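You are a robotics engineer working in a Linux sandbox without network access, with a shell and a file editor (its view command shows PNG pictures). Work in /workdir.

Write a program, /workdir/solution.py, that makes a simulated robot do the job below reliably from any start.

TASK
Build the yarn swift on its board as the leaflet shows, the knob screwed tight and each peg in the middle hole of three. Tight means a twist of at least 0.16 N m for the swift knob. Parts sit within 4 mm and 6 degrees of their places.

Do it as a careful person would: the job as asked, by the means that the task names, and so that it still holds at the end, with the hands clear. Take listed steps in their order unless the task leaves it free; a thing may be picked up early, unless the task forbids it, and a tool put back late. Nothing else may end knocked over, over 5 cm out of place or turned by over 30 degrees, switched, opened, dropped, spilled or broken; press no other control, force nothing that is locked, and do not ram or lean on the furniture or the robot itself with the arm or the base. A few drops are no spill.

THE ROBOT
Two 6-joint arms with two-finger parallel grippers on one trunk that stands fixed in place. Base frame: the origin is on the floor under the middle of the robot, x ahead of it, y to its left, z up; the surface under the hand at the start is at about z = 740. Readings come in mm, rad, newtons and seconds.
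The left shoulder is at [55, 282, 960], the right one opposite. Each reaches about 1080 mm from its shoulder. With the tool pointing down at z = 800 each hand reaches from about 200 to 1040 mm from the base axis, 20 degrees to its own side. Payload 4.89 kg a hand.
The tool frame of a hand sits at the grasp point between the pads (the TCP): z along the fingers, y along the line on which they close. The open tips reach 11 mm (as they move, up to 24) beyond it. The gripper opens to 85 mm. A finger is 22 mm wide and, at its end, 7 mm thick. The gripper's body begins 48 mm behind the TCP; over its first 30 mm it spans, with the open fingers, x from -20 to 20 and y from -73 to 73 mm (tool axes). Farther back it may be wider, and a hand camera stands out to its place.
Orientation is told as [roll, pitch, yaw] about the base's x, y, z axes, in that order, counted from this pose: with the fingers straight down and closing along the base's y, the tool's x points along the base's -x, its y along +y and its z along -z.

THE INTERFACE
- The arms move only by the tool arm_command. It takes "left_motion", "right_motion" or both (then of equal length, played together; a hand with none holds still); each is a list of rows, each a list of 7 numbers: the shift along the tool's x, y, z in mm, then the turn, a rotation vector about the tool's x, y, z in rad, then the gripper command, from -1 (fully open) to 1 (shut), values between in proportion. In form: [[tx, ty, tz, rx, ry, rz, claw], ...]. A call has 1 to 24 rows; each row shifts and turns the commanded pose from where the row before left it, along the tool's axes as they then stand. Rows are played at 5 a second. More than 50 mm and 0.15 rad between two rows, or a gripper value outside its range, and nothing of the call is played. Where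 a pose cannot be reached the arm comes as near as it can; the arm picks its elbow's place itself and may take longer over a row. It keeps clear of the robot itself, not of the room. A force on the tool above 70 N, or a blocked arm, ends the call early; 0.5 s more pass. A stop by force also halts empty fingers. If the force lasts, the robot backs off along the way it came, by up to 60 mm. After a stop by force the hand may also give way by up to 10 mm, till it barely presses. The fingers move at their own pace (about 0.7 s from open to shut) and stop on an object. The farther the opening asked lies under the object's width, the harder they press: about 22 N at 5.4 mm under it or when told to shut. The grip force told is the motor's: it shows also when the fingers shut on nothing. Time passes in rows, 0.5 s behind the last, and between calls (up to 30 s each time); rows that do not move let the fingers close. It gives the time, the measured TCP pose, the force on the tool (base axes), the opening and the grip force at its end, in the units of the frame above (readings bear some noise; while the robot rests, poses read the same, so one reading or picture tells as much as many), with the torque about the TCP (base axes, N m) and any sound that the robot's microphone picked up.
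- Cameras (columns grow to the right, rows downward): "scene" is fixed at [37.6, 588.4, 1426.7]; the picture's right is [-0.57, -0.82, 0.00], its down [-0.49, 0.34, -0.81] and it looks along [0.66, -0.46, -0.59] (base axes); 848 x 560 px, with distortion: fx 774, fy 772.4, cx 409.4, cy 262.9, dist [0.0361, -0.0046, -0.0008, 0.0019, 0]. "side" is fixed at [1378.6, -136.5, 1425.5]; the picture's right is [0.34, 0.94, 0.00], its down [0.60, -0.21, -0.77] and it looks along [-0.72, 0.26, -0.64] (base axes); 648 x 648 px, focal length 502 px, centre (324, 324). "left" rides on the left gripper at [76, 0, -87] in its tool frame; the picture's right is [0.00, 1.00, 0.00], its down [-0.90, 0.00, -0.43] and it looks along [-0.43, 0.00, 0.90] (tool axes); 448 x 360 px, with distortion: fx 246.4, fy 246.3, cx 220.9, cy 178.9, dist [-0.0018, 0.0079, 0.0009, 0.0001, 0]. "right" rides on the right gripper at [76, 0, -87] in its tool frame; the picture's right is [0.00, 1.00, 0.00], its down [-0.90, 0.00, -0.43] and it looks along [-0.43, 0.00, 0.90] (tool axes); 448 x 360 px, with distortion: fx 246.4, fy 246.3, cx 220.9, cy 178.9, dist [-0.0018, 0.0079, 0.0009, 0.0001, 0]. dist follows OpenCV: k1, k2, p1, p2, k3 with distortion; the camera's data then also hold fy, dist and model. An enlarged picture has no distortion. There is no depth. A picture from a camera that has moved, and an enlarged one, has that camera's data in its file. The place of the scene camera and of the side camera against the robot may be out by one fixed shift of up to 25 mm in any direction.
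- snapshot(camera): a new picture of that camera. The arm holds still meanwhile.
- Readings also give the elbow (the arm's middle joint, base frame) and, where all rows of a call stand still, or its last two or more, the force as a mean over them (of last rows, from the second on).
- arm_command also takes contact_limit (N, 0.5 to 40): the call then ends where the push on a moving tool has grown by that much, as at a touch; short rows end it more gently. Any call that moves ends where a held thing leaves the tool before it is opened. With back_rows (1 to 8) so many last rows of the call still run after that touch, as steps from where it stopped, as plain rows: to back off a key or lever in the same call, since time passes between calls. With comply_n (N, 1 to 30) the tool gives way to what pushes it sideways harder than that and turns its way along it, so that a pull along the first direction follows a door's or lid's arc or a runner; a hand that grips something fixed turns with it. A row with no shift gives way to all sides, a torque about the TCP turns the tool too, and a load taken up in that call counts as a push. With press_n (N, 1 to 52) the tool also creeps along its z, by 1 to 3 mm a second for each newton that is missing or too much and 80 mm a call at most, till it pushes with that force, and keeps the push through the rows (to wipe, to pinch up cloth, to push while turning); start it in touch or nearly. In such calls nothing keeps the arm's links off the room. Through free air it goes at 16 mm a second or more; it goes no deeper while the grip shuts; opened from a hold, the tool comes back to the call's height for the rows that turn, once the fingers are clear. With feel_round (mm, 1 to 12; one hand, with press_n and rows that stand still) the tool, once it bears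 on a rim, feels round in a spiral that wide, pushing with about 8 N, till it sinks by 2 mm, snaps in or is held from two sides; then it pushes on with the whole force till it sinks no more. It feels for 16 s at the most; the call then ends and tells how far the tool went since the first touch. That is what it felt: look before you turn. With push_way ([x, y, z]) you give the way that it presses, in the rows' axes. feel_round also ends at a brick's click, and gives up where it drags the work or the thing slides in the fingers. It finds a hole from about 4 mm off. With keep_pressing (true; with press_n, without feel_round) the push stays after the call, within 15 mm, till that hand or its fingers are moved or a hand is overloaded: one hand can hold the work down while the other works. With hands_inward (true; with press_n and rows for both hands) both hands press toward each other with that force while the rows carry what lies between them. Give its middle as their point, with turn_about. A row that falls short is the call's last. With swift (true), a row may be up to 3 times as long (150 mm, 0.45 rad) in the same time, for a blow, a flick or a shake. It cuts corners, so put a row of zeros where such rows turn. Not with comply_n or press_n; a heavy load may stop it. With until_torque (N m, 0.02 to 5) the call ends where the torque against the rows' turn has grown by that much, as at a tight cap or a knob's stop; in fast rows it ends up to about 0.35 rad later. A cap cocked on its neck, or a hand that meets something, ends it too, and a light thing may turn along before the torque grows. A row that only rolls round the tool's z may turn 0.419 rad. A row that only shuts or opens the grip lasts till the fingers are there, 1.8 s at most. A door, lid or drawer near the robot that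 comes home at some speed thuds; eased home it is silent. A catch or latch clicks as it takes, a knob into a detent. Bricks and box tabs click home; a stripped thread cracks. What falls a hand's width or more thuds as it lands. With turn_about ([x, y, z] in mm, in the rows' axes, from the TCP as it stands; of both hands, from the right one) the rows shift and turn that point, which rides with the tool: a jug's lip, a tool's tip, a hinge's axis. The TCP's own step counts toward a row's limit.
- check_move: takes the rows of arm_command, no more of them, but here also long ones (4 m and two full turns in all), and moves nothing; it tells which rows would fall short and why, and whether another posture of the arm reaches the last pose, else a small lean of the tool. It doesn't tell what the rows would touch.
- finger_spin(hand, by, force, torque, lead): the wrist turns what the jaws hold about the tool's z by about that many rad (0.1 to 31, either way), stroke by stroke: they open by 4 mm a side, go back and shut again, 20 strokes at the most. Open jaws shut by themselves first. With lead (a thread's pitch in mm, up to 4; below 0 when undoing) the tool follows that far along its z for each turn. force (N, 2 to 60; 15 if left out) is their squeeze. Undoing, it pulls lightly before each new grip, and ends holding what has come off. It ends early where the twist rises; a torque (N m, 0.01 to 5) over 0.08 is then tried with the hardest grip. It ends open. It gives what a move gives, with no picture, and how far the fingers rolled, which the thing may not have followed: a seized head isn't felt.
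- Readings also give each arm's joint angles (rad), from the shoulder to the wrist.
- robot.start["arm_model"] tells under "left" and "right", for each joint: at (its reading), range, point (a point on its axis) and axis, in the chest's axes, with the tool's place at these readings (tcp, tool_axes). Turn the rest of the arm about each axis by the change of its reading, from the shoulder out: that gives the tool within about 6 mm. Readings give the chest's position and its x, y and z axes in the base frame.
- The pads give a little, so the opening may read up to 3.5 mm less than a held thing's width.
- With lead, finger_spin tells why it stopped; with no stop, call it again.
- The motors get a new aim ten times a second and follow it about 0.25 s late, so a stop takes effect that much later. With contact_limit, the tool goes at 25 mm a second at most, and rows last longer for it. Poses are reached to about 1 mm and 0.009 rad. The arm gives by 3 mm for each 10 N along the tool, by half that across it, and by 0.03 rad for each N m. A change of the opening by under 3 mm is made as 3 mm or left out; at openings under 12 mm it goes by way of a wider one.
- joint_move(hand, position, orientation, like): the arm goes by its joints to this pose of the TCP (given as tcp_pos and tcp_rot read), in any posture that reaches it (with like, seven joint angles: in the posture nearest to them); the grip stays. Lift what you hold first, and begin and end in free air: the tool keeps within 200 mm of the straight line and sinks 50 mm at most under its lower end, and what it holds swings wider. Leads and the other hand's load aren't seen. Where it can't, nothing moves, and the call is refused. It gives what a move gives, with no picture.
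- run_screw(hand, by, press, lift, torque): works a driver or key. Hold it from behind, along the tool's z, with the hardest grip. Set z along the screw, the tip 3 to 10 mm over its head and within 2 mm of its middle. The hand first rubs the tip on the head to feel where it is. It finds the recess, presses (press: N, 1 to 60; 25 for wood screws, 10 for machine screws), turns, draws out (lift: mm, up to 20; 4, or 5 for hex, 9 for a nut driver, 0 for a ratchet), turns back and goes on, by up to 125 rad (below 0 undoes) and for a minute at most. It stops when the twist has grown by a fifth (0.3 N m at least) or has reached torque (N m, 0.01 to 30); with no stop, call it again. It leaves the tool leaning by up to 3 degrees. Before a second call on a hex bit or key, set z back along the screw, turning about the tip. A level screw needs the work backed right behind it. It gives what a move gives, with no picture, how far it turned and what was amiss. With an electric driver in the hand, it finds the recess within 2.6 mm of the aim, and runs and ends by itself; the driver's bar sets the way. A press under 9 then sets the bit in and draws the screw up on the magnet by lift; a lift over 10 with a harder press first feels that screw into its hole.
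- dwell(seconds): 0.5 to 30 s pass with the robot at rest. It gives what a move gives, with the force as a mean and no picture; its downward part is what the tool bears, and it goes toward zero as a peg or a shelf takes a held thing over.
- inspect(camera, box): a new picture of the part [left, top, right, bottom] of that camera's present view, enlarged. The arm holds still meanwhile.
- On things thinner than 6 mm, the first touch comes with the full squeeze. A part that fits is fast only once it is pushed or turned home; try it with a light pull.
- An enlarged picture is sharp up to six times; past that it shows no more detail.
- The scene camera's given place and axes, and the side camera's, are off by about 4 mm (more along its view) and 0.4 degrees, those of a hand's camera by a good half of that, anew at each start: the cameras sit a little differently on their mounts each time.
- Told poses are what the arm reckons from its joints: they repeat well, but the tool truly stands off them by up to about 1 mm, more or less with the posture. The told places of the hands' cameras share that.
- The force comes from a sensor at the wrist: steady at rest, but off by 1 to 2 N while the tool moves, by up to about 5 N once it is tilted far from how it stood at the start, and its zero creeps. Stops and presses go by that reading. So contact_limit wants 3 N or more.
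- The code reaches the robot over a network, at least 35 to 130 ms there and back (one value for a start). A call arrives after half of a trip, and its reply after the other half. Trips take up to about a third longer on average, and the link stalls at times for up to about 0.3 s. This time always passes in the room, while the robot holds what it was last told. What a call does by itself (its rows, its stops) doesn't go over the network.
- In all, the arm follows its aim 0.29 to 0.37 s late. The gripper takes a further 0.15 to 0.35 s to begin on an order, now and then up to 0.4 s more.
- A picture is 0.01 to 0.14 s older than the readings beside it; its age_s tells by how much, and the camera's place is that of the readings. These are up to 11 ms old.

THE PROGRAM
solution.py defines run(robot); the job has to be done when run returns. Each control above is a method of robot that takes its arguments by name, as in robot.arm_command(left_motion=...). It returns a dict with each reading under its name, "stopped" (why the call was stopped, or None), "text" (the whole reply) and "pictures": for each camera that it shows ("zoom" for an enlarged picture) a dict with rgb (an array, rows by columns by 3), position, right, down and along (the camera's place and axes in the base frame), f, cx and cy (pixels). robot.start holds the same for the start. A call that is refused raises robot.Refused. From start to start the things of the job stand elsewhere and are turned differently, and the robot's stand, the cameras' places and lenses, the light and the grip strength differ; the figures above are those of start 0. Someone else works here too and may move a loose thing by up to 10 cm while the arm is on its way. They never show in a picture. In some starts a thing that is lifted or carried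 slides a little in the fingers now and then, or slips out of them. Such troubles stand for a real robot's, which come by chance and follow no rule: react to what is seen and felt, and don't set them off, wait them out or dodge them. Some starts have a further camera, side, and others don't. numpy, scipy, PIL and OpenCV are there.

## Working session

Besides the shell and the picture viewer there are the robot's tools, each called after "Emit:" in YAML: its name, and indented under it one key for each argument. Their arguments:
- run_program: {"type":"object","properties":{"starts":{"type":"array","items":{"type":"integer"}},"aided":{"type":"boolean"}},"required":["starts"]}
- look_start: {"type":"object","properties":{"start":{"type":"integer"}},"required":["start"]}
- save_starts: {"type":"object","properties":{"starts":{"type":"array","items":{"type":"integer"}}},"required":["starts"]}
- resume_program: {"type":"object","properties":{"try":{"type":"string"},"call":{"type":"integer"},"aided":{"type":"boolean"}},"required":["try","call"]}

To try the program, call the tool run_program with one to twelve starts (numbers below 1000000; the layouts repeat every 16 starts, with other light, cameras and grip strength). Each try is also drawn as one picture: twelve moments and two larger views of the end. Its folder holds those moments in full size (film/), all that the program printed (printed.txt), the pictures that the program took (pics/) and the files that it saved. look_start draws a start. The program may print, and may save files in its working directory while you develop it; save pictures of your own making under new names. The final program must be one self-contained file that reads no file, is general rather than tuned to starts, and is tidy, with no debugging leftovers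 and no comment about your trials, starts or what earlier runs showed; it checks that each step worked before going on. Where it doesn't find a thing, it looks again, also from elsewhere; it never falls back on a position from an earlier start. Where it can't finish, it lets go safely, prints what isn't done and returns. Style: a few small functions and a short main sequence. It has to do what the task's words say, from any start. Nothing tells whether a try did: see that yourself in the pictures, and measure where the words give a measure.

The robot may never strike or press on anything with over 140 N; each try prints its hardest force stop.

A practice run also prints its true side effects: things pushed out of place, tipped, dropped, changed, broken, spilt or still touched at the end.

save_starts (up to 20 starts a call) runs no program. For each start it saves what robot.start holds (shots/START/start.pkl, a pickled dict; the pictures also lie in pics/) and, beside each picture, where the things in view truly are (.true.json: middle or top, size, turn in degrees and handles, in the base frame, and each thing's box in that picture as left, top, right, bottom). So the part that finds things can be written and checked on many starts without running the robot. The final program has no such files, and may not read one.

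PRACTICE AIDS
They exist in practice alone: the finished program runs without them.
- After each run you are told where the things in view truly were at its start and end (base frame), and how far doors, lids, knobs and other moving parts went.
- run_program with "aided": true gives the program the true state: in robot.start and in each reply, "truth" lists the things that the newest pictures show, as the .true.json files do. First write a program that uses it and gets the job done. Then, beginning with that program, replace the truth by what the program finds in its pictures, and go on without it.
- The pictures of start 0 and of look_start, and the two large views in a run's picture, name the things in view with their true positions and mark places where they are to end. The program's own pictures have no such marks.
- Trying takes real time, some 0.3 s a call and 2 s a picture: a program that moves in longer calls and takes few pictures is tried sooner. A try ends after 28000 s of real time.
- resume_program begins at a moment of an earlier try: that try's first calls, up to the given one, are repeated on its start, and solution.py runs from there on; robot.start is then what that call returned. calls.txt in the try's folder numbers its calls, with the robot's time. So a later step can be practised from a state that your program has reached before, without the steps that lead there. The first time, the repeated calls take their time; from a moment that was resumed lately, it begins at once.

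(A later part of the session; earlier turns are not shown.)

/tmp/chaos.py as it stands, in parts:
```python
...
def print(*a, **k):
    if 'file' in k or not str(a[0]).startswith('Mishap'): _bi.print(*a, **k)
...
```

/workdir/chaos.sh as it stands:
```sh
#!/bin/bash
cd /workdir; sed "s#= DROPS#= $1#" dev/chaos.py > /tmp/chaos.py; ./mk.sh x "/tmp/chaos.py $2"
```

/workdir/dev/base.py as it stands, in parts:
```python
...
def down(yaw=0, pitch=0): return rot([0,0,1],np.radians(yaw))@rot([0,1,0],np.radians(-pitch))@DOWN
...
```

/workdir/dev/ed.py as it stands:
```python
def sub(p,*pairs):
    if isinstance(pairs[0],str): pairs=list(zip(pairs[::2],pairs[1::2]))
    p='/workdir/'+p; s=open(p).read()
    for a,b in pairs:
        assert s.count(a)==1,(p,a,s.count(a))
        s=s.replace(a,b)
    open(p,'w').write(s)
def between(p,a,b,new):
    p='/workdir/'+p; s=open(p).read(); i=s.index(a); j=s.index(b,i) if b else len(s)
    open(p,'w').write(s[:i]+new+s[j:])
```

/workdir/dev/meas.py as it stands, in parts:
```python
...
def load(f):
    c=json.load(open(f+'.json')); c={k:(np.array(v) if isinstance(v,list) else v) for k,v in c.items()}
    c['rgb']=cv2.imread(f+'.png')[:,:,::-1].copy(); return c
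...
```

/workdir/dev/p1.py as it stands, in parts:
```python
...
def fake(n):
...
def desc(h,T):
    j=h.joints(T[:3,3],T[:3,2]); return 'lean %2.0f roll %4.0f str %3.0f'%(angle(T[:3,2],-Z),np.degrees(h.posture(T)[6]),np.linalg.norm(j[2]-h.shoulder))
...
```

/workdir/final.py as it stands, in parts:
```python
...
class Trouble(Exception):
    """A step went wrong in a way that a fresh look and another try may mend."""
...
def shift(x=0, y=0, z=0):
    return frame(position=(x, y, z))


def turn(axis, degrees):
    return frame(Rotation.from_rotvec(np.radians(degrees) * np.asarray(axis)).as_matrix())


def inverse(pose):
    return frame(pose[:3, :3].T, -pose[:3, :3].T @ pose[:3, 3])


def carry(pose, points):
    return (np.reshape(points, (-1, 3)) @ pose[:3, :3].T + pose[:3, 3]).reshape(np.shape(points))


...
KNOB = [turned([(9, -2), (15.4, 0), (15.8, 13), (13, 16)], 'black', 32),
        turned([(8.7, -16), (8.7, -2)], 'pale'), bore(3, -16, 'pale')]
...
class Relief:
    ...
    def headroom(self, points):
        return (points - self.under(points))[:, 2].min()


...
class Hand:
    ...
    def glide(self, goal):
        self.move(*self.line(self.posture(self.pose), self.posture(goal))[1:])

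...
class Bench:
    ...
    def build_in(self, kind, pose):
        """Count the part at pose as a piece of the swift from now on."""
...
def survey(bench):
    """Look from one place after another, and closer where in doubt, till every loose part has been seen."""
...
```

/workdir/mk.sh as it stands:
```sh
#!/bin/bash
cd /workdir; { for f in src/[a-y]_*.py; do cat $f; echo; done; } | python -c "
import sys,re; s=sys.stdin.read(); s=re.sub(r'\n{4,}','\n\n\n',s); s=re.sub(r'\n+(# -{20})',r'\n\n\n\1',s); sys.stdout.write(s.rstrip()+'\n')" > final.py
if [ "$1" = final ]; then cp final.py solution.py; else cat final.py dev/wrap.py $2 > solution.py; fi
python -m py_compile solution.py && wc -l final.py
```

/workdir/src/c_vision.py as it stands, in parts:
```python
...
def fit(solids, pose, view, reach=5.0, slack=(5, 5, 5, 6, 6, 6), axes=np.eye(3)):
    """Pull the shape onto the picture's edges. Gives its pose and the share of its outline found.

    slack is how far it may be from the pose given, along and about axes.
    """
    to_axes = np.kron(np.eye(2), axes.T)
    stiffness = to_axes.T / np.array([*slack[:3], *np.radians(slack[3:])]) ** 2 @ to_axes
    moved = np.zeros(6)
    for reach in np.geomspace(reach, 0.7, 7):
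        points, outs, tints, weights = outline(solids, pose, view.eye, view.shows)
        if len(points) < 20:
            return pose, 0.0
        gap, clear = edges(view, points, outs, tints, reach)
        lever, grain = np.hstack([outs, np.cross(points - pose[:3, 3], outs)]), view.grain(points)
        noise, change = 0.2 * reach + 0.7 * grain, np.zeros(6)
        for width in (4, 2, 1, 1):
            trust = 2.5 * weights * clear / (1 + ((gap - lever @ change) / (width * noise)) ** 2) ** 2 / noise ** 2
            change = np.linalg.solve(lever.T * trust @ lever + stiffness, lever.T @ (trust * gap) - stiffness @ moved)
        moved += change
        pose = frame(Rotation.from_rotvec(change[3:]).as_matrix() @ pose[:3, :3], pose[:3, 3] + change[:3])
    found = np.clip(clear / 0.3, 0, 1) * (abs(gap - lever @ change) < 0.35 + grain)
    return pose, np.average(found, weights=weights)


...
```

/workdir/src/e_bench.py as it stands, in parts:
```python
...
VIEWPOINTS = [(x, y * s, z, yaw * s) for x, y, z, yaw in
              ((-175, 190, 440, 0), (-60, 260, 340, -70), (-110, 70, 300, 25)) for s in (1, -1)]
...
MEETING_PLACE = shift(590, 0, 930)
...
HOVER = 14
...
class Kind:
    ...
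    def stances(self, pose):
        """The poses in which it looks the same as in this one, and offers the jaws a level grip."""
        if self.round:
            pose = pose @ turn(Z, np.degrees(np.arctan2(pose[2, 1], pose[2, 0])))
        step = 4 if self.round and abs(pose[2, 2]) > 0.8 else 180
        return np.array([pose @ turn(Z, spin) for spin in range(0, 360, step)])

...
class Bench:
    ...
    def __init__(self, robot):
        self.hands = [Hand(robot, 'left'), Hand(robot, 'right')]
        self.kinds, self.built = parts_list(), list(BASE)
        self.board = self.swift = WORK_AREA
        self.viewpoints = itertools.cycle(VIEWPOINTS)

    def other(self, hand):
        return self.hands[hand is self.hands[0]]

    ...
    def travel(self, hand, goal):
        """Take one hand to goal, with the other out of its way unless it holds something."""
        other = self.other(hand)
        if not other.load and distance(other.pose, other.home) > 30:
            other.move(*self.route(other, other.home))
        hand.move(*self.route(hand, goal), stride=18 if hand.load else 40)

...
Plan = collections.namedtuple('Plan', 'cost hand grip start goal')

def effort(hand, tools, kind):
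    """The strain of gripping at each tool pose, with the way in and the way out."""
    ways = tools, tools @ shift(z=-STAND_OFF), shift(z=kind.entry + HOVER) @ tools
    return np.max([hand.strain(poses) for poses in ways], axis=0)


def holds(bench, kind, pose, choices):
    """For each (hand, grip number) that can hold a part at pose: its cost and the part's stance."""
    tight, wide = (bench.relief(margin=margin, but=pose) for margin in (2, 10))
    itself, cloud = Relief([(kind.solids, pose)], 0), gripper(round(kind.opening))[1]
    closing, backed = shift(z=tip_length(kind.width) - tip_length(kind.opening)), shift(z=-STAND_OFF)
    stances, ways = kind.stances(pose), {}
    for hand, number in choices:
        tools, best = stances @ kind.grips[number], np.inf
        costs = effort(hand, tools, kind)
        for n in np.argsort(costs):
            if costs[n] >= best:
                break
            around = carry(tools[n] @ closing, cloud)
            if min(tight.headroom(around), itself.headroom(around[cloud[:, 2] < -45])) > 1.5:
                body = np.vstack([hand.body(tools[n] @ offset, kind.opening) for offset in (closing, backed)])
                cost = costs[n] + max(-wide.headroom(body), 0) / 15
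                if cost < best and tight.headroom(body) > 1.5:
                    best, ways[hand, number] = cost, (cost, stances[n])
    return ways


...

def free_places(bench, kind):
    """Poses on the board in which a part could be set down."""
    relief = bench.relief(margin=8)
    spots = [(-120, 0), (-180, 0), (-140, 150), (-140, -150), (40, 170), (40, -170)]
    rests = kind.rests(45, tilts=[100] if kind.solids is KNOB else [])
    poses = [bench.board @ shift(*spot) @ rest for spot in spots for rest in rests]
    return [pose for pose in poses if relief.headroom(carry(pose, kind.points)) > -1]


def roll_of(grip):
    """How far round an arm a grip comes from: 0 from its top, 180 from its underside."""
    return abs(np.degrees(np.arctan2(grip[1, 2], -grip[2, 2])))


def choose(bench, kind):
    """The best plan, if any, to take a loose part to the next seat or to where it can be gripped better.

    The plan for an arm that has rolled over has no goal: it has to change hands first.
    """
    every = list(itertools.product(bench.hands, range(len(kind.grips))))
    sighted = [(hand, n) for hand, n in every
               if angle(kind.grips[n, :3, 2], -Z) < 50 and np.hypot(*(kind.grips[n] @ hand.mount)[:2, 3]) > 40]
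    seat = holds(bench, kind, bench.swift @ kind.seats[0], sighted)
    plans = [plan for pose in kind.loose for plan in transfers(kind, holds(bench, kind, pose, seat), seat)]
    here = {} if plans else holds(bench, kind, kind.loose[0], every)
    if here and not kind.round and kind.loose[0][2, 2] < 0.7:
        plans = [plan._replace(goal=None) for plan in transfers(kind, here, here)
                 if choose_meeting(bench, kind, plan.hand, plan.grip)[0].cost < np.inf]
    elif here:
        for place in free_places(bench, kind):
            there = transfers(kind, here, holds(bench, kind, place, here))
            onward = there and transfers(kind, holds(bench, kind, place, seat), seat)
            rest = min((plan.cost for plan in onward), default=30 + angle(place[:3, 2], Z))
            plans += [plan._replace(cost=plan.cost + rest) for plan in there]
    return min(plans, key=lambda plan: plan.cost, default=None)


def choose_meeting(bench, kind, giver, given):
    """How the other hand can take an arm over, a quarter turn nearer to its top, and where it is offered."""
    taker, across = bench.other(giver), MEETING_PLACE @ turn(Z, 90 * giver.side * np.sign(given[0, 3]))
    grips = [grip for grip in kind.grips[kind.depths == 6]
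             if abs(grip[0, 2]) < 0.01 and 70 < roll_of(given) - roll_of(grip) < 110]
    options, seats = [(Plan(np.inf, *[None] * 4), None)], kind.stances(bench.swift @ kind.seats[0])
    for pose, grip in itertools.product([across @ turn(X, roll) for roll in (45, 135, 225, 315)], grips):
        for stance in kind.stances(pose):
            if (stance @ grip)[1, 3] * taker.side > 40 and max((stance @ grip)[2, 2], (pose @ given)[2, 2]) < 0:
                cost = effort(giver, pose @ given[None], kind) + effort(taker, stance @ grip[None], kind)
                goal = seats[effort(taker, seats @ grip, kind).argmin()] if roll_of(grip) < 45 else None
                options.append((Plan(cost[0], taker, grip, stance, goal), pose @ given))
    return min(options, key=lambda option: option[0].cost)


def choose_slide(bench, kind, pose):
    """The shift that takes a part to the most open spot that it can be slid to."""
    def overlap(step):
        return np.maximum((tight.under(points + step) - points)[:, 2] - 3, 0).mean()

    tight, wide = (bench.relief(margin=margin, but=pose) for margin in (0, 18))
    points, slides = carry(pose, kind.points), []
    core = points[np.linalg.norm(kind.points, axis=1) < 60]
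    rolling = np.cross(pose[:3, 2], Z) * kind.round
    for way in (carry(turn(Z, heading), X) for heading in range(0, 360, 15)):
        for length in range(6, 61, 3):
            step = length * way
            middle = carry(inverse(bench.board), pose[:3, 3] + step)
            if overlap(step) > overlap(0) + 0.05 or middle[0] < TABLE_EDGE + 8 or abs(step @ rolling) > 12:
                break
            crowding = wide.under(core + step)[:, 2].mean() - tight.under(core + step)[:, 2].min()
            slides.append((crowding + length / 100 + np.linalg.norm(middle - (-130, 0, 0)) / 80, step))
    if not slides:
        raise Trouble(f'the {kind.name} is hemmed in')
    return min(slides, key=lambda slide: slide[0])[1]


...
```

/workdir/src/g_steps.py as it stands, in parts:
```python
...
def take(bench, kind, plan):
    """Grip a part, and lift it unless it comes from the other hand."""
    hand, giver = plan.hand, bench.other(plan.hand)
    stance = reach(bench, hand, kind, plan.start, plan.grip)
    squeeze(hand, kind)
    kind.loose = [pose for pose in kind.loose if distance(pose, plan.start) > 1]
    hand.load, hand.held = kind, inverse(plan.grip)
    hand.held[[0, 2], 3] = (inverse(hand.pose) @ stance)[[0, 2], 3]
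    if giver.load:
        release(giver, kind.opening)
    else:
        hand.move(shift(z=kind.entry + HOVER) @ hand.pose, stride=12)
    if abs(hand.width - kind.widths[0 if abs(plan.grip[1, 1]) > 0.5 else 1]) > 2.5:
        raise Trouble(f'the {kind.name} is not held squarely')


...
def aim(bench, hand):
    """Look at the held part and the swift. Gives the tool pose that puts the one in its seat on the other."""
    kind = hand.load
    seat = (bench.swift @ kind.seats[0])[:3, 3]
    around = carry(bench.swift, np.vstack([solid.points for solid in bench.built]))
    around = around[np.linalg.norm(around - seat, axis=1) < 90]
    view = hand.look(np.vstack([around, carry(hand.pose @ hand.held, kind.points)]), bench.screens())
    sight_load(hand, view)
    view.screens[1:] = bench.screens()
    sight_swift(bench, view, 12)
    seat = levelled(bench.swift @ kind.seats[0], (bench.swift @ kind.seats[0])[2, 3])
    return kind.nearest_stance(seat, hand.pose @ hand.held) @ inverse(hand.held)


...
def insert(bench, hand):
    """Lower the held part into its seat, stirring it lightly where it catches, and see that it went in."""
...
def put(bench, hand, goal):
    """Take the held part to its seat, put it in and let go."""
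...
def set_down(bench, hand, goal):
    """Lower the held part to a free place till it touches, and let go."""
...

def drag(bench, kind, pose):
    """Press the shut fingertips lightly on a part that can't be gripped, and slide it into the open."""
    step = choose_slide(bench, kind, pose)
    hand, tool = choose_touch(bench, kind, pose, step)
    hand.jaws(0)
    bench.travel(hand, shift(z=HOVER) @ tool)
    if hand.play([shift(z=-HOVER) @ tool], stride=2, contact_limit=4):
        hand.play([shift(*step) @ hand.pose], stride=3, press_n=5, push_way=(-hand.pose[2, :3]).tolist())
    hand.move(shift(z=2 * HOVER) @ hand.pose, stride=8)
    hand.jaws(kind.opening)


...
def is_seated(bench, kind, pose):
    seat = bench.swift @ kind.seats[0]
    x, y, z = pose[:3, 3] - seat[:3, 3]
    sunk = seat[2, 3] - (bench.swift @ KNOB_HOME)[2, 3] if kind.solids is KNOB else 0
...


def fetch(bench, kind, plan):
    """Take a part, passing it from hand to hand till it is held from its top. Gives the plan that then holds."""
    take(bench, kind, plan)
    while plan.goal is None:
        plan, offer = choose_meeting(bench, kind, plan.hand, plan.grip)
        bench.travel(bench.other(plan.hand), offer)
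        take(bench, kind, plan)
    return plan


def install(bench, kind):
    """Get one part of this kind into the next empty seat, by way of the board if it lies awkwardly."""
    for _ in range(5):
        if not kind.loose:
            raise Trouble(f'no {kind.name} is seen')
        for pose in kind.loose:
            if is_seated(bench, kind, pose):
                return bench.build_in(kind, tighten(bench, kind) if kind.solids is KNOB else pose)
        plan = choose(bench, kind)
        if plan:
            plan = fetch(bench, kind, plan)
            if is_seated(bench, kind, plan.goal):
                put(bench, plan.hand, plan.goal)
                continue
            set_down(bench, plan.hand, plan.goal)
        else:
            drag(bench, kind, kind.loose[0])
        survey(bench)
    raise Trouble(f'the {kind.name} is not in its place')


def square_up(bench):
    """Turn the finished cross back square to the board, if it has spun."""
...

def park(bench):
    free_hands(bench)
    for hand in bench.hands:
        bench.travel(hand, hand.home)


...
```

View /workdir/v/m.png

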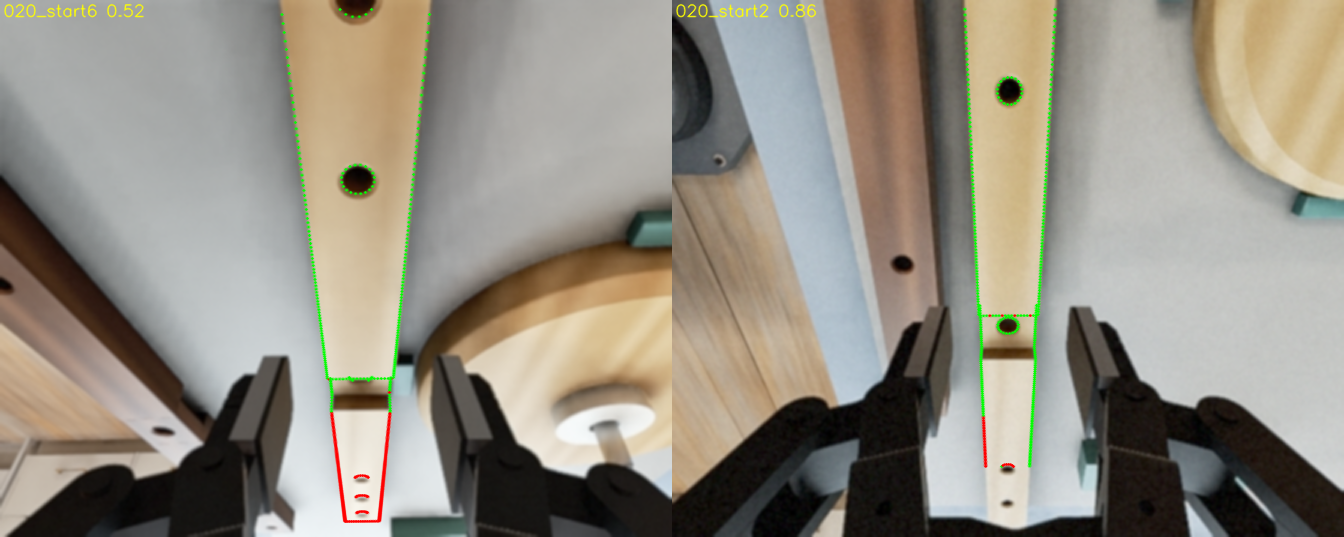

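```bash
cd /workdir && python - <<'E'
import sys; sys.path.insert(0,'dev')
from ed import *
sub('src/c_vision.py','np.average(found, weights=weights)','np.average(found, weights=weights / grain)')
sub('src/e_bench.py','''        self.viewpoints = itertools.cycle(VIEWPOINTS)
''','''        self.viewpoints, self.tried_grips = itertools.cycle(VIEWPOINTS), []
''')
sub('src/e_bench.py','''    """For each (hand, grip number) that can hold a part at pose: its cost and the part's stance."""
    tight, wide = (bench.relief(margin=margin, but=pose) for margin in (2, 10))
''','''    """For each (hand, grip number) that can hold a part at pose: its cost and the part's stance.

    A grip like one that was tried before costs more.
    """
    tight, wide = (bench.relief(margin=margin, but=pose) for margin in (4, 10))
''','''        costs = effort(hand, tools, kind)
        for n in np.argsort(costs):
''','''        costs = effort(hand, tools, kind) + sum(3 * np.exp(-(((tools - tried) / (1, 1, 1, 25)) ** 2).sum((1, 2)))
                                                for tried in bench.tried_grips)
        for n in np.argsort(costs):
''')
between('src/e_bench.py','def free_places','def roll_of','''def free_places(bench, kind):
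    """Poses on the board in which a part could be set down, with room for the fingers if possible."""
    spots = [(-120, 0), (-180, 0), (-140, 150), (-140, -150), (70, 170), (70, -170)]
    rests = kind.rests(45, tilts=[100] if kind.solids is KNOB else [])
    poses = [bench.board @ shift(*spot) @ rest for spot in spots for rest in rests]
    for relief in (bench.relief(margin=margin) for margin in (14, 2)):
        places = [pose for pose in poses if relief.headroom(carry(pose, kind.points)) > -1]
        if places:
            return places
    raise Trouble(f'there is no room for the {kind.name}')


''')
sub('src/e_bench.py','''                 if choose_meeting(bench, kind, plan.hand, plan.grip)[0].cost < np.inf]
''','''                 if choose_meeting(bench, kind, plan.hand, plan.grip)]
''')
between('src/e_bench.py','def choose_meeting','def choose_slide','''def choose_meeting(bench, kind, giver, given):
    """The plan, if any, by which the other hand takes an arm over, a quarter turn nearer to its top."""
    taker, across = bench.other(giver), MEETING_PLACE @ turn(Z, 90 * giver.side * np.sign(given[0, 3]))
    grips = [grip for grip in kind.grips[kind.depths == 6]
             if abs(grip[0, 2]) < 0.01 and 70 < roll_of(given) - roll_of(grip) < 110]
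    plans = [Plan(effort(giver, pose @ given[None], kind)[0] + effort(taker, stance @ grip[None], kind)[0],
                  taker, grip, stance, pose)
             for pose in (across @ turn(X, roll) for roll in (45, 135, 225, 315))
             for stance, grip in itertools.product(kind.stances(pose), grips)
             if (stance @ grip)[1, 3] * taker.side > 40 and max((stance @ grip)[2, 2], (pose @ given)[2, 2]) < 0]
    return cheapest(plans)


''')
sub('src/e_bench.py','''    return min(plans, key=lambda plan: plan.cost, default=None)
''','''    return cheapest(plans)
''','''def effort(hand, tools, kind):''','''def cheapest(plans):
    return min((plan for plan in plans if plan.cost < np.inf), key=lambda plan: plan.cost, default=None)


def effort(hand, tools, kind):''')
sub('src/g_steps.py','''    hand, giver = plan.hand, bench.other(plan.hand)
''','''    hand, giver = plan.hand, bench.other(plan.hand)
    bench.tried_grips.append(plan.start @ plan.grip)
''')
sub('src/g_steps.py','''def drag(bench, kind, pose):''','''def put_aside(bench, hand):
    kind = hand.load
    places = np.vstack([kind.stances(place) for place in free_places(bench, kind)])
    set_down(bench, hand, places[effort(hand, places @ inverse(hand.held), kind).argmin()])


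def turn_over(bench, kind, plan):
    """Pass the held arm from hand to hand till it is held from its top, and set it down."""
    while meeting := choose_meeting(bench, kind, plan.hand, plan.grip):
        bench.travel(plan.hand, meeting.goal @ plan.grip)
        take(bench, kind, meeting)
        plan = meeting
    put_aside(bench, plan.hand)


def drag(bench, kind, pose):''')
between('src/g_steps.py','def fetch','def install','')
between('src/g_steps.py','        plan = choose(bench, kind)\n','    raise Trouble(f\'the {kind.name} is not in its place','''        plan = choose(bench, kind)
        if not plan:
            drag(bench, kind, kind.loose[0])
        else:
            take(bench, kind, plan)
            if plan.goal is None:
                turn_over(bench, kind, plan)
            elif not is_seated(bench, kind, plan.goal):
                set_down(bench, plan.hand, plan.goal)
            else:
                put(bench, plan.hand, plan.goal)
                continue
        survey(bench)
''')
between('src/g_steps.py','            kind = hand.load\n            hand.glide(shift(z=kind.entry','def park','''            hand.glide(shift(z=hand.load.entry + HOVER) @ hand.pose)
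            put_aside(bench, hand)


''')
E
cat dev/p1.py | head -40; cat dev/p5.py
```

```text
from lib import *
import time,types
def fake(n):
    r=types.SimpleNamespace(start=pickle.load(open(f'/workdir/shots/{n}/start.pkl','rb')))
    T={}
    for f in glob.glob(f'/workdir/shots/{n}/pics/*.true.json'):
        for t in json.load(open(f))['things']: T[t['name']]=t
    b=Bench(r); S=np.array(T['pale swift arm']['centre'])+[120,0,-9]; b.board=b.swift=shift(*S)
    W,P,D,K,G=b.kinds
    W.loose=[shift(*T['bearing washer']['centre'])]; P.loose=[shift(*T['pale swift arm']['centre'])@turn(Z,90)]
    t=T['dark swift arm']; D.loose=[shift(*t['centre'])@turn(Z,t['yaw'])@turn(X,-t['tilt'])]
    t=T['swift knob']; K.loose=[shift(*t['centre'])@turn(Z,{66:10,67:-10}.get(t['tilt'],0))@turn(Y,t['tilt'])]
    G.loose=[b.board@shift(x,y,45.5) for x in (0,-70) for y in (270,-270)]
    for h in b.hands: h.pose=h.home
    return b
def desc(h,T):
    j=h.joints(T[:3,3],T[:3,2]); return 'lean %2.0f roll %4.0f str %3.0f'%(angle(T[:3,2],-Z),np.degrees(h.posture(T)[6]),np.linalg.norm(j[2]-h.shoulder))
if __name__=='__main__':
  for n in map(int,sys.argv[1:]):
    b=fake(n); print('L',n,b.board[:3,3])
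    for k in b.kinds:
        while k.seats:
            t=time.time()
            try: p=choose(b,k)
            except Trouble as e: print('  !!',e); k.seats.pop(0); continue
            t=time.time()-t; h=p.hand; num=[i for i,g in enumerate(k.grips) if np.allclose(g,p.grip)][0]
            h.opening=h.width=k.opening
            try:
                r1=b.route(h,p.start@p.grip@shift(z=-45))
                k.loose=[q for q in k.loose if distance(q,p.start)>1]
                h.pose=shift(z=k.entry+10)@p.start@p.grip; h.load=k; h.held=inverse(p.grip); h.opening=0; h.width=k.width
                r2=b.route(h,shift(z=k.entry+9)@p.goal@p.grip); rr=f'{len(r1)} {len(r2)} top {max(q[2,3] for q in r2):.0f}'
            except Trouble as e: rr='!! '+str(e)
            h.load=None; h.pose=p.goal@p.grip@shift(z=-45)
            direct=distance(p.goal,b.swift@k.seats[0])<1
            print(f'  {k.name:8} {h.name[0]} cost {p.cost:5.1f} inlean {np.degrees(np.arctan2(-p.grip[0,2],-p.grip[2,2])):4.0f} depth {DEPTHS[num%len(DEPTHS)]:2} x {p.grip[0,3]:3.0f} | {desc(h,p.start@p.grip)} | {desc(h,p.goal@p.grip)} | {rr} {t:.1f}s','' if direct else f'VIA {p.goal[:3,3]-b.board[:3,3]} tilt {angle(p.goal[:3,2],Z):.0f}')
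            if direct:
                s=k.seats.pop(0); s=shift(z=67) if k.name=='knob' else s
                b.built+=[Solid(carry(s,o.corners),o.tint,o.hollow) for o in k.solids]
            else:
from p1 import *
b=fake(0); k=b.kinds[0]; k.loose=[]; s=k.seats.pop(0); b.built+=[Solid(carry(s,o.corners),o.tint,o.hollow) for o in k.solids]
P=b.kinds[1]
for roll,z in ((90,766),(-90,766),(180,761),(130,775)):
    P.loose=[shift(630,11,z)@turn(Z,90)@turn(X,roll)]; t=time.time(); p=choose(b,P); h=p.hand
    print(roll,h.name,'%.1f'%p.cost,p.grip[:3,3],desc(h,p.start@p.grip),'%.1fs'%(time.time()-t))
    while p.goal is None:
        h.load,h.held=P,inverse(p.grip); t=time.time()
        p,offer=choose_meeting(b,P,h,p.grip); print('   offer',offer[:3,3],offer[:3,2],desc(h,offer),'| taker',(p.start@p.grip)[:3,3],(p.start@p.grip)[:3,2],desc(p.hand,p.start@p.grip),'%.1fs'%(time.time()-t)); h.load=None; h=p.hand
    print('   goal',desc(h,p.goal@p.grip))
```

```bash
cd /workdir/dev && export OMP_NUM_THREADS=1 OPENBLAS_NUM_THREADS=1 && sed -i 's/DEPTHS\[num%len(DEPTHS)\]/k.depths[num]/' p1.py && cat > p5.py <<'E'
from p1 import *
b=fake(0); k=b.kinds[0]; k.loose=[]; b.build_in(k,b.swift@k.seats[0])
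P=b.kinds[1]
for roll,z in ((90,766),(-90,766),(180,761)):
    P.loose=[shift(630,11,z)@turn(Z,90)@turn(X,roll)]; t=time.time(); p=choose(b,P); h=p.hand
    print(roll,h.name,'%.1f'%p.cost,p.grip[:3,3],desc(h,p.start@p.grip),'%.1fs'%(time.time()-t))
    while m:=choose_meeting(b,P,p.hand,p.grip):
        print('   offer',desc(p.hand,m.goal@p.grip),'| taker',desc(m.hand,m.start@m.grip),roll_of(m.grip)); p=m
E
python p5.py; (python p1.py 0 2 11 6 > /tmp/a.txt &  python p1.py 14 8 3 > /tmp/b.txt; wait); cat /tmp/a.txt /tmp/b.txt | cut -c1-150
```

```text
90 left 5.2 [ 32.   -17.74   0.  ] lean  0 roll   63 str 612 6.0s
   offer lean 45 roll -104 str 762 | taker lean 45 roll  -66 str 426 0.0
-90 left 5.2 [32.   17.74 -0.  ] lean  0 roll   63 str 612 6.1s
   offer lean 45 roll -115 str 435 | taker lean 45 roll  -77 str 756 0.0
180 left 5.7 [-32.    -0.   -17.74] lean  0 roll   68 str 573 4.7s
   offer lean 45 roll   65 str 435 | taker lean 45 roll  -77 str 756 90.00000000000001
   offer lean 45 roll  -66 str 426 | taker lean 45 roll   77 str 756 0.0
L 0 [755.  10. 752.]
  washer   l cost   5.7 inlean   -0 depth  3 x  -0 | lean  0 roll   62 str 580 | lean  0 roll   -1 str 700 | 19 16 top 868 2.4s 
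  pale arm l cost   6.0 inlean   -0 depth  6 x  32 | lean  0 roll   63 str 616 | lean  0 roll   67 str 719 | 15 9 top 860 1.6s 
  dark arm l cost   5.6 inlean   -0 depth  6 x -45 | lean  0 roll   74 str 476 | lean  0 roll  -22 str 663 | 11 19 top 871 1.4s 
  knob     r cost  12.4 inlean  -90 depth 13 x -10 | lean 24 roll   -5 str 710 | lean 24 roll   16 str 427 | 22 17 top 861 4.1s VIA [-140.   -150.    
  knob     r cost   6.5 inlean  -45 depth 13 x  -7 | lean 21 roll   12 str 606 | lean 45 roll   -9 str 553 | 11 17 top 872 0.3s 
  peg      l cost   5.6 inlean  -15 depth 13 x  -3 | lean 15 roll    4 str 473 | lean 15 roll    2 str 777 | 13 15 top 911 0.7s 
  peg      l cost   4.7 inlean   -0 depth 13 x  -0 | lean  0 roll   -0 str 610 | lean  0 roll   -0 str 650 | 13 9 top 912 0.7s 
  peg      r cost   4.5 inlean   -0 depth 13 x  -0 | lean  0 roll   -2 str 546 | lean  0 roll    2 str 657 | 14 9 top 912 0.6s 
  peg      r cost   4.5 inlean   -0 depth 13 x  -0 | lean  0 roll   -2 str 614 | lean  0 roll   -1 str 603 | 8 14 top 912 0.4s 
L 2 [905.  60. 752.]
  washer   l cost   7.6 inlean   -5 depth  1 x  -2 | lean  5 roll    3 str 754 | lean  5 roll    5 str 789 | 21 10 top 869 0.8s 
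  pale arm l cost   7.6 inlean  -10 depth  6 x -35 | lean 10 roll   78 str 669 | lean 10 roll   80 str 786 | 16 9 top 859 1.0s 
  dark arm l cost   6.5 inlean   -0 depth  6 x -45 | lean  0 roll   75 str 626 | lean  0 roll  -15 str 773 | 10 18 top 871 1.0s 
  knob     r cost  21.1 inlean -135 depth  1 x -16 | lean 45 roll  151 str 814 | lean 35 roll  -85 str 616 | 37 42 top 881 1.7s VIA [-140.   -150.    
  knob     r cost   7.6 inlean  -45 depth 13 x  -7 | lean 21 roll  -67 str 716 | lean 45 roll   -6 str 711 | 13 19 top 873 0.3s 
  peg      l cost   8.0 inlean  -45 depth 13 x  -8 | lean 45 roll   10 str 514 | lean 45 roll    6 str 798 | 16 16 top 908 0.1s 
  peg      l cost   5.6 inlean   -0 depth 13 x  -0 | lean  0 roll   -1 str 750 | lean  0 roll    1 str 777 | 16 9 top 912 0.4s 
  peg      r cost   5.7 inlean   -5 depth 13 x  -1 | lean  5 roll   -2 str 680 | lean  5 roll   -5 str 790 | 14 9 top 912 0.4s 
  peg      r cost   5.5 inlean   -0 depth 13 x  -0 | lean  0 roll    1 str 771 | lean  0 roll    2 str 751 | 8 14 top 912 0.3s 
L 11 [755. 110. 752.]
  washer   l cost   5.3 inlean   -0 depth  3 x  -0 | lean  0 roll   -0 str 557 | lean  0 roll   -2 str 654 | 17 10 top 868 2.1s 
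  pale arm l cost   5.8 inlean   -0 depth  6 x  32 | lean  0 roll   71 str 559 | lean  0 roll   74 str 670 | 16 9 top 860 1.6s 
  dark arm l cost   5.4 inlean   -0 depth  6 x -45 | lean  0 roll   76 str 468 | lean  0 roll  -15 str 615 | 10 18 top 871 1.4s 
  knob     l cost  15.9 inlean  150 depth  6 x   9 | lean 30 roll    5 str 778 | lean 50 roll   22 str 673 | 14 25 top 880 6.2s VIA [-140.    150.    
  knob     l cost   6.3 inlean  -35 depth 13 x  -6 | lean 31 roll -131 str 351 | lean 35 roll    6 str 520 | 28 26 top 872 0.3s 
  peg      l cost   5.1 inlean   -5 depth 13 x  -1 | lean  5 roll    1 str 504 | lean  5 roll    5 str 783 | 13 15 top 912 0.7s 
  peg      l cost   4.5 inlean   -0 depth 13 x  -0 | lean  0 roll   -0 str 597 | lean  0 roll   -0 str 622 | 13 9 top 912 0.5s 
  peg      r cost   4.7 inlean   -0 depth 13 x  -0 | lean  0 roll   -1 str 578 | lean  0 roll    1 str 699 | 16 9 top 912 0.6s 
  peg      r cost   4.8 inlean   -0 depth 13 x  -0 | lean  0 roll   -2 str 643 | lean  0 roll   -2 str 668 | 8 14 top 912 0.4s 
L 6 [855. -90. 752.]
  washer   r cost   8.0 inlean  -15 depth  1 x  -6 | lean 15 roll  -15 str 789 | lean 15 roll   -3 str 687 | 25 11 top 869 1.4s 
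  pale arm r cost   6.4 inlean   -0 depth  6 x  32 | lean  0 roll  -72 str 657 | lean  0 roll  -74 str 769 | 16 9 top 860 1.3s 
  dark arm r cost   6.0 inlean   -0 depth  6 x -45 | lean  0 roll  -83 str 534 | lean  0 roll   14 str 714 | 11 26 top 951 1.2s 
  knob     r cost   5.6 inlean   -0 depth 13 x  -0 | lean  0 roll   -1 str 788 | lean  0 roll    2 str 761 | 12 13 top 877 0.5s 
  peg      r cost   6.9 inlean  -35 depth 13 x  -6 | lean 35 roll  -10 str 485 | lean 35 roll   -4 str 766 | 14 16 top 910 0.3s 
  peg      l cost   5.3 inlean   -0 depth 13 x  -0 | lean  0 roll   -0 str 664 | lean  0 roll   -2 str 779 | 18 9 top 912 0.6s 
  peg      r cost   5.2 inlean   -0 depth 13 x  -0 | lean  0 roll   -1 str 698 | lean  0 roll    1 str 722 | 14 9 top 912 0.3s 
  peg      l cost   5.3 inlean   -0 depth 13 x  -0 | lean  0 roll    0 str 731 | lean  0 roll   -1 str 729 | 8 14 top 912 0.4s 
L 14 [805. -40. 752.]
  washer   l cost   6.1 inlean   -0 depth  3 x  -0 | lean  0 roll   -1 str 692 | lean  0 roll    1 str 769 | 20 10 top 868 2.2s 
  pale arm r cost   6.2 inlean   -0 depth  6 x  32 | lean  0 roll  -67 str 639 | lean  0 roll  -70 str 746 | 21 9 top 860 1.8s 
  dark arm r cost   5.9 inlean   -0 depth  6 x -45 | lean  0 roll  -71 str 546 | lean  0 roll   19 str 691 | 10 24 top 951 1.5s 
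  knob     r cost  13.0 inlean  -90 depth  6 x -17 | lean 23 roll   17 str 752 | lean 24 roll   10 str 446 | 13 16 top 866 5.2s VIA [-140.   -150.    
  knob     r cost   6.7 inlean  -45 depth 13 x  -7 | lean 21 roll    7 str 636 | lean 45 roll   -9 str 573 | 11 17 top 872 0.3s 
  peg      r cost   6.2 inlean  -25 depth 13 x  -5 | lean 25 roll   -7 str 475 | lean 25 roll   -5 str 770 | 13 15 top 911 0.4s 
  peg      l cost   4.9 inlean   -0 depth 13 x  -0 | lean  0 roll   -1 str 602 | lean  0 roll    1 str 714 | 13 9 top 912 0.7s 
  peg      r cost   4.9 inlean   -0 depth 13 x  -0 | lean  0 roll   -2 str 654 | lean  0 roll    1 str 687 | 14 9 top 912 0.4s 
  peg      l cost   4.9 inlean   -0 depth 13 x  -0 | lean  0 roll   -0 str 669 | lean  0 roll    1 str 660 | 8 14 top 912 0.4s 
L 8 [855. 110. 752.]
  washer   l cost   5.9 inlean   -0 depth  3 x  -0 | lean  0 roll   -1 str 641 | lean  0 roll   -0 str 747 | 18 11 top 868 1.5s 
  pale arm l cost   6.4 inlean   -0 depth  6 x  32 | lean  0 roll   73 str 648 | lean  0 roll   76 str 761 | 16 9 top 860 1.4s 
  dark arm l cost   6.0 inlean   -0 depth  6 x -45 | lean  0 roll   78 str 559 | lean  0 roll  -13 str 707 | 10 18 top 871 1.2s 
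  knob     r cost   8.0 inlean  -25 depth  3 x  -9 | lean 25 roll  -19 str 790 | lean 25 roll   -7 str 746 | 24 13 top 874 0.4s 
  peg      l cost   6.6 inlean  -25 depth 13 x  -5 | lean 25 roll    8 str 518 | lean 25 roll   10 str 792 | 14 15 top 911 0.3s 
  peg      l cost   5.2 inlean   -0 depth 13 x  -0 | lean  0 roll   -1 str 697 | lean  0 roll    0 str 718 | 14 9 top 912 0.5s 
  peg      r cost   5.5 inlean   -5 depth 13 x  -1 | lean  5 roll   -2 str 648 | lean  5 roll   -1 str 764 | 13 9 top 912 0.6s 
  peg      r cost   5.4 inlean   -0 depth 13 x  -0 | lean  0 roll    1 str 737 | lean  0 roll   -2 str 742 | 8 14 top 912 0.3s 
L 3 [755. 110. 752.]
  washer   l cost   5.6 inlean   -0 depth  3 x  -0 | lean  0 roll   71 str 571 | lean  0 roll   -2 str 654 | 18 17 top 868 2.0s 
  pale arm l cost   5.8 inlean   -0 depth  6 x  32 | lean  0 roll   71 str 559 | lean  0 roll   74 str 669 | 16 9 top 860 1.5s 
  dark arm l cost   5.4 inlean   -0 depth  6 x -45 | lean  0 roll   76 str 467 | lean  0 roll  -15 str 615 | 10 18 top 871 1.3s 
  knob     r cost   5.5 inlean   -0 depth 13 x  -0 | lean  0 roll   -1 str 738 | lean  0 roll    1 str 774 | 21 12 top 877 0.5s 
  peg      l cost   5.1 inlean   -5 depth 13 x  -1 | lean  5 roll    1 str 504 | lean  5 roll    5 str 783 | 13 15 top 912 0.5s 
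  peg      l cost   4.5 inlean   -0 depth 13 x  -0 | lean  0 roll   -0 str 597 | lean  0 roll   -0 str 621 | 13 9 top 912 0.5s 
  peg      r cost   4.7 inlean   -0 depth 13 x  -0 | lean  0 roll   -1 str 578 | lean  0 roll    1 str 699 | 12 9 top 912 0.5s 
  peg      r cost   4.8 inlean   -0 depth 13 x  -0 | lean  0 roll   -2 str 643 | lean  0 roll   -2 str 668 | 8 14 top 912 0.3s 
```

```bash
cd /workdir && ./chaos.sh "{'pale arm':3,'dark arm':3,'until':'knob','range':(0,1),'seed':3,'patience':2}"
```

```text
1296 final.py
```

Emit:
run_program:
  starts: [1,2,6,7]
  aided: true

```text
start 1: the program ran to its end; ended at 1195 s after 595 calls; force stops 0; side effects: none; picture: runs/021_start1/film.png
truly, at the start (base frame, mm): bearing washer middle [856.0, 93.0, 757.0], turned -56.0 degrees; pale swift arm middle [685.0, -40.0, 761.0], turned -90.0 degrees; dark swift arm middle [585.0, -60.0, 760.0], turned 95.0 degrees; swift peg middle [735.0, 230.0, 797.0], turned -90.0 degrees; swift peg middle [805.0, 230.0, 797.0], turned -90.0 degrees; swift peg middle [735.0, -310.0, 797.0], turned -90.0 degrees; swift peg middle [805.0, -310.0, 797.0], turned -90.0 degrees; swift knob middle [894.0, -345.0, 768.0], turned -118.0 degrees; swift board middle [755.0, -40.0, 755.0], turned -90.0 degrees; swift base middle [805.0, -40.0, 783.0], turned -90.0 degrees
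truly, at the end (base frame, mm): bearing washer middle [806.0, -41.0, 779.0], turned 16.0 degrees; pale swift arm middle [805.0, -40.0, 793.0], turned -90.0 degrees; dark swift arm middle [805.0, -41.0, 793.0], turned 0.0 degrees; swift peg middle [735.0, 230.0, 797.0], turned -90.0 degrees; swift peg middle [805.0, 230.0, 797.0], turned -90.0 degrees; swift peg middle [735.0, -310.0, 797.0], turned -90.0 degrees; swift peg middle [805.0, -310.0, 797.0], turned -90.0 degrees; swift knob middle [894.0, -345.0, 768.0], turned -118.0 degrees; swift base middle [805.0, -40.0, 783.0], turned -90.0 degrees; swift board middle [755.0, -40.0, 755.0], turned -90.0 degrees
clock 1195 real 1528 pics 305

start 2: the program ran to its end; ended at 1477 s after 693 calls; force stops 0; side effects: none; picture: runs/021_start2/film.png
truly, at the start (base frame, mm): bearing washer middle [921.0, 215.0, 757.0], turned 41.0 degrees; pale swift arm middle [785.0, 60.0, 761.0], turned -90.0 degrees; dark swift arm middle [725.0, 60.0, 761.0], turned -90.0 degrees; swift peg middle [835.0, 330.0, 797.0], turned -90.0 degrees; swift peg middle [905.0, 330.0, 797.0], turned -90.0 degrees; swift peg middle [835.0, -210.0, 797.0], turned -90.0 degrees; swift peg middle [905.0, -210.0, 797.0], turned -90.0 degrees; swift knob middle [1086.0, -133.0, 756.0], turned 102.0 degrees; swift board middle [855.0, 60.0, 755.0], turned -90.0 degrees
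truly, at the end (base frame, mm): bearing washer middle [906.0, 59.0, 779.0], turned 12.0 degrees; pale swift arm middle [906.0, 58.0, 793.0], turned -91.0 degrees; dark swift arm middle [907.0, 61.0, 807.0], turned -13.0 degrees; swift peg middle [835.0, 330.0, 797.0], turned -90.0 degrees; swift peg middle [905.0, 330.0, 797.0], turned -90.0 degrees; swift peg middle [835.0, -210.0, 797.0], turned -90.0 degrees; swift peg middle [905.0, -210.0, 797.0], turned -90.0 degrees; swift knob middle [1086.0, -133.0, 756.0], turned 102.0 degrees
Not done: dark arm, knob, peg, peg, peg, peg
clock 1477 real 1858 pics 339

start 6: the program ran to its end; ended at 1209 s after 592 calls; force stops 0; side effects: none; picture: runs/021_start6/film.png
truly, at the start (base frame, mm): bearing washer middle [864.0, 110.0, 757.0], turned 103.0 degrees; pale swift arm middle [735.0, -90.0, 761.0], turned -90.0 degrees; dark swift arm middle [646.0, -115.0, 761.0], turned 95.0 degrees; swift peg middle [785.0, 180.0, 797.0], turned -90.0 degrees; swift peg middle [855.0, 180.0, 797.0], turned -90.0 degrees; swift peg middle [785.0, -360.0, 797.0], turned -90.0 degrees; swift peg middle [855.0, -360.0, 797.0], turned -90.0 degrees; swift knob middle [948.0, -308.0, 768.0], turned 29.0 degrees; swift board middle [805.0, -90.0, 755.0], turned -90.0 degrees
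truly, at the end (base frame, mm): bearing washer middle [855.0, -91.0, 779.0], turned 84.0 degrees; pale swift arm middle [855.0, -92.0, 793.0], turned 88.0 degrees; dark swift arm middle [855.0, -91.0, 793.0], turned -2.0 degrees; swift peg middle [785.0, 180.0, 797.0], turned -90.0 degrees; swift peg middle [855.0, 180.0, 797.0], turned -90.0 degrees; swift peg middle [785.0, -360.0, 797.0], turned -90.0 degrees; swift peg middle [855.0, -360.0, 797.0], turned -90.0 degrees; swift knob middle [948.0, -308.0, 768.0], turned 29.0 degrees; swift base middle [855.0, -91.0, 783.0], turned -90.0 degrees; swift board middle [805.0, -90.0, 755.0], turned -90.0 degrees
clock 1209 real 1600 pics 307

start 7: the program ran to its end; ended at 712 s after 376 calls; force stops 0; side effects: none; picture: runs/021_start7/film.png
truly, at the start (base frame, mm): bearing washer middle [870.0, 151.0, 757.0], turned -169.0 degrees; pale swift arm middle [735.0, -40.0, 761.0], turned -90.0 degrees; dark swift arm middle [675.0, -40.0, 761.0], turned -90.0 degrees; swift peg middle [785.0, 230.0, 797.0], turned -90.0 degrees; swift peg middle [855.0, 230.0, 797.0], turned -90.0 degrees; swift peg middle [785.0, -310.0, 797.0], turned -90.0 degrees; swift peg middle [855.0, -310.0, 797.0], turned -90.0 degrees; swift knob middle [947.0, -254.0, 768.0], turned -154.0 degrees; orange t-shirt middle [781.0, 578.0, 772.0], its own corners (two of the hem, then the upper outer ends) [[786.0, 499.0, 741.0], [777.0, 571.0, 741.0], [879.0, 627.0, 741.0], [704.0, 523.0, 741.0]], the middle of its top edge [803.0, 662.0, 745.0], 20% lying open; swift board middle [805.0, -40.0, 755.0], turned -90.0 degrees; swift base middle [855.0, -40.0, 783.0], turned -90.0 degrees
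truly, at the end (base frame, mm): bearing washer middle [854.0, -40.0, 779.0], turned 122.0 degrees; pale swift arm middle [854.0, -41.0, 793.0], turned 89.0 degrees; dark swift arm middle [855.0, -41.0, 803.0], turned 176.0 degrees; swift peg middle [785.0, 230.0, 797.0], turned -90.0 degrees; swift peg middle [855.0, 230.0, 797.0], turned -90.0 degrees; swift peg middle [785.0, -310.0, 797.0], turned -90.0 degrees; swift peg middle [855.0, -310.0, 797.0], turned -90.0 degrees; swift knob middle [947.0, -254.0, 768.0], turned -154.0 degrees
Not done: dark arm, knob, peg, peg, peg, peg
clock 712 real 953 pics 208
```

```bash
cd /workdir && python dev/drops.py 021
```

```text
021_start1 | 76 !the left hand was stopped on its way | l0 put | r0 
  204 pale arm at [-105 -0 93] > [-120 1 8]/0/-91 | r0 
  353 pale arm at [-90 0 93] > [-109 1 8]/0/-90 | l-25 
  459 pale arm at [-82 -0 93] > [-158 1 8]/180/-88 | l-180 swap [570 stopped in row 5 (left hand): the held thing left the tool; the comman] | 570 !the left hand was stopped on its way | l-180 swap set_down | l0 put | r0 | 881 !the dark arm is not held squarely set_down | r0 
  950 dark arm at [-21 3 184] > [-123 69 8]/0/58 | r0 
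  1027 dark arm at [-123 69 73] > [-123 69 8]/0/58 | l0 
  1083 dark arm at [-124 69 71] > [-122 69 8]/0/57 | r0 put 
021_start2 
  109 pale arm at [-91 -0 94] > [-108 0 8]/0/-90 | l-5 
  188 pale arm at [-54 11 191] > [-122 38 8]/180/-93 | l-180 swap set_down | l0 
  493 pale arm at [-102 2 93] > [-104 -21 29]/3/-36 | l-10 put | l-180 swap set_down | l-180 swap set_down | l0 
  911 dark arm at [ 1 -0 77] > [ 2 0 50]/16/2 | 953 !there is no room for the dark arm | l-10 
  1011 dark arm at [ 0 -1 205] > [-3 -5 58]/52/-13 | l-90 swap | 1074 !the dark arm is not where it should be | l-90 swap | 1205 !the dark arm is not where it should be | 1257 !there is no room for the dark arm | 1414 !there is no room for the dark arm | 1463 !there is no room for the dark arm | GAVE UP 
021_start6 | 64 !the washer is not where it should be | r0 put | r0 
  220 pale arm at [-104 1 94] > [-118 2 10]/0/-90 | r0 
  395 pale arm at [-117 1 94] > [-118 1 10]/0/-90 | r0 
  470 pale arm at [-109 6 94] > [-142 -11 10]/0/-74 | r0 put | r0 
  592 dark arm at [-59 1 165] > [-121 40 10]/0/64 | r0 
  653 dark arm at [ 1 1 150] > [-2 19 57]/13/11 | 849 !there is no room for the dark arm | r-90 swap | 1038 !the dark arm is not held squarely set_down | r0 
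  1129 dark arm at [-122 -31 166] > [-135 -33 10]/0/73 | r0 put 
021_start7 
  109 pale arm at [-121 0 83] > [-121 1 9]/0/-90 | r0 
  271 pale arm at [-120 1 93] > [-120 2 9]/0/-89 | r0 
  375 pale arm at [-120 1 74] > [-121 2 9]/0/-89 | r0 put | r0 
  512 dark arm at [-0 0 92] > [ 0 0 51]/15/176 | 583 !there is no room for the dark arm | 637 !there is no room for the dark arm | 690 !there is no room for the dark arm | GAVE UP 
```

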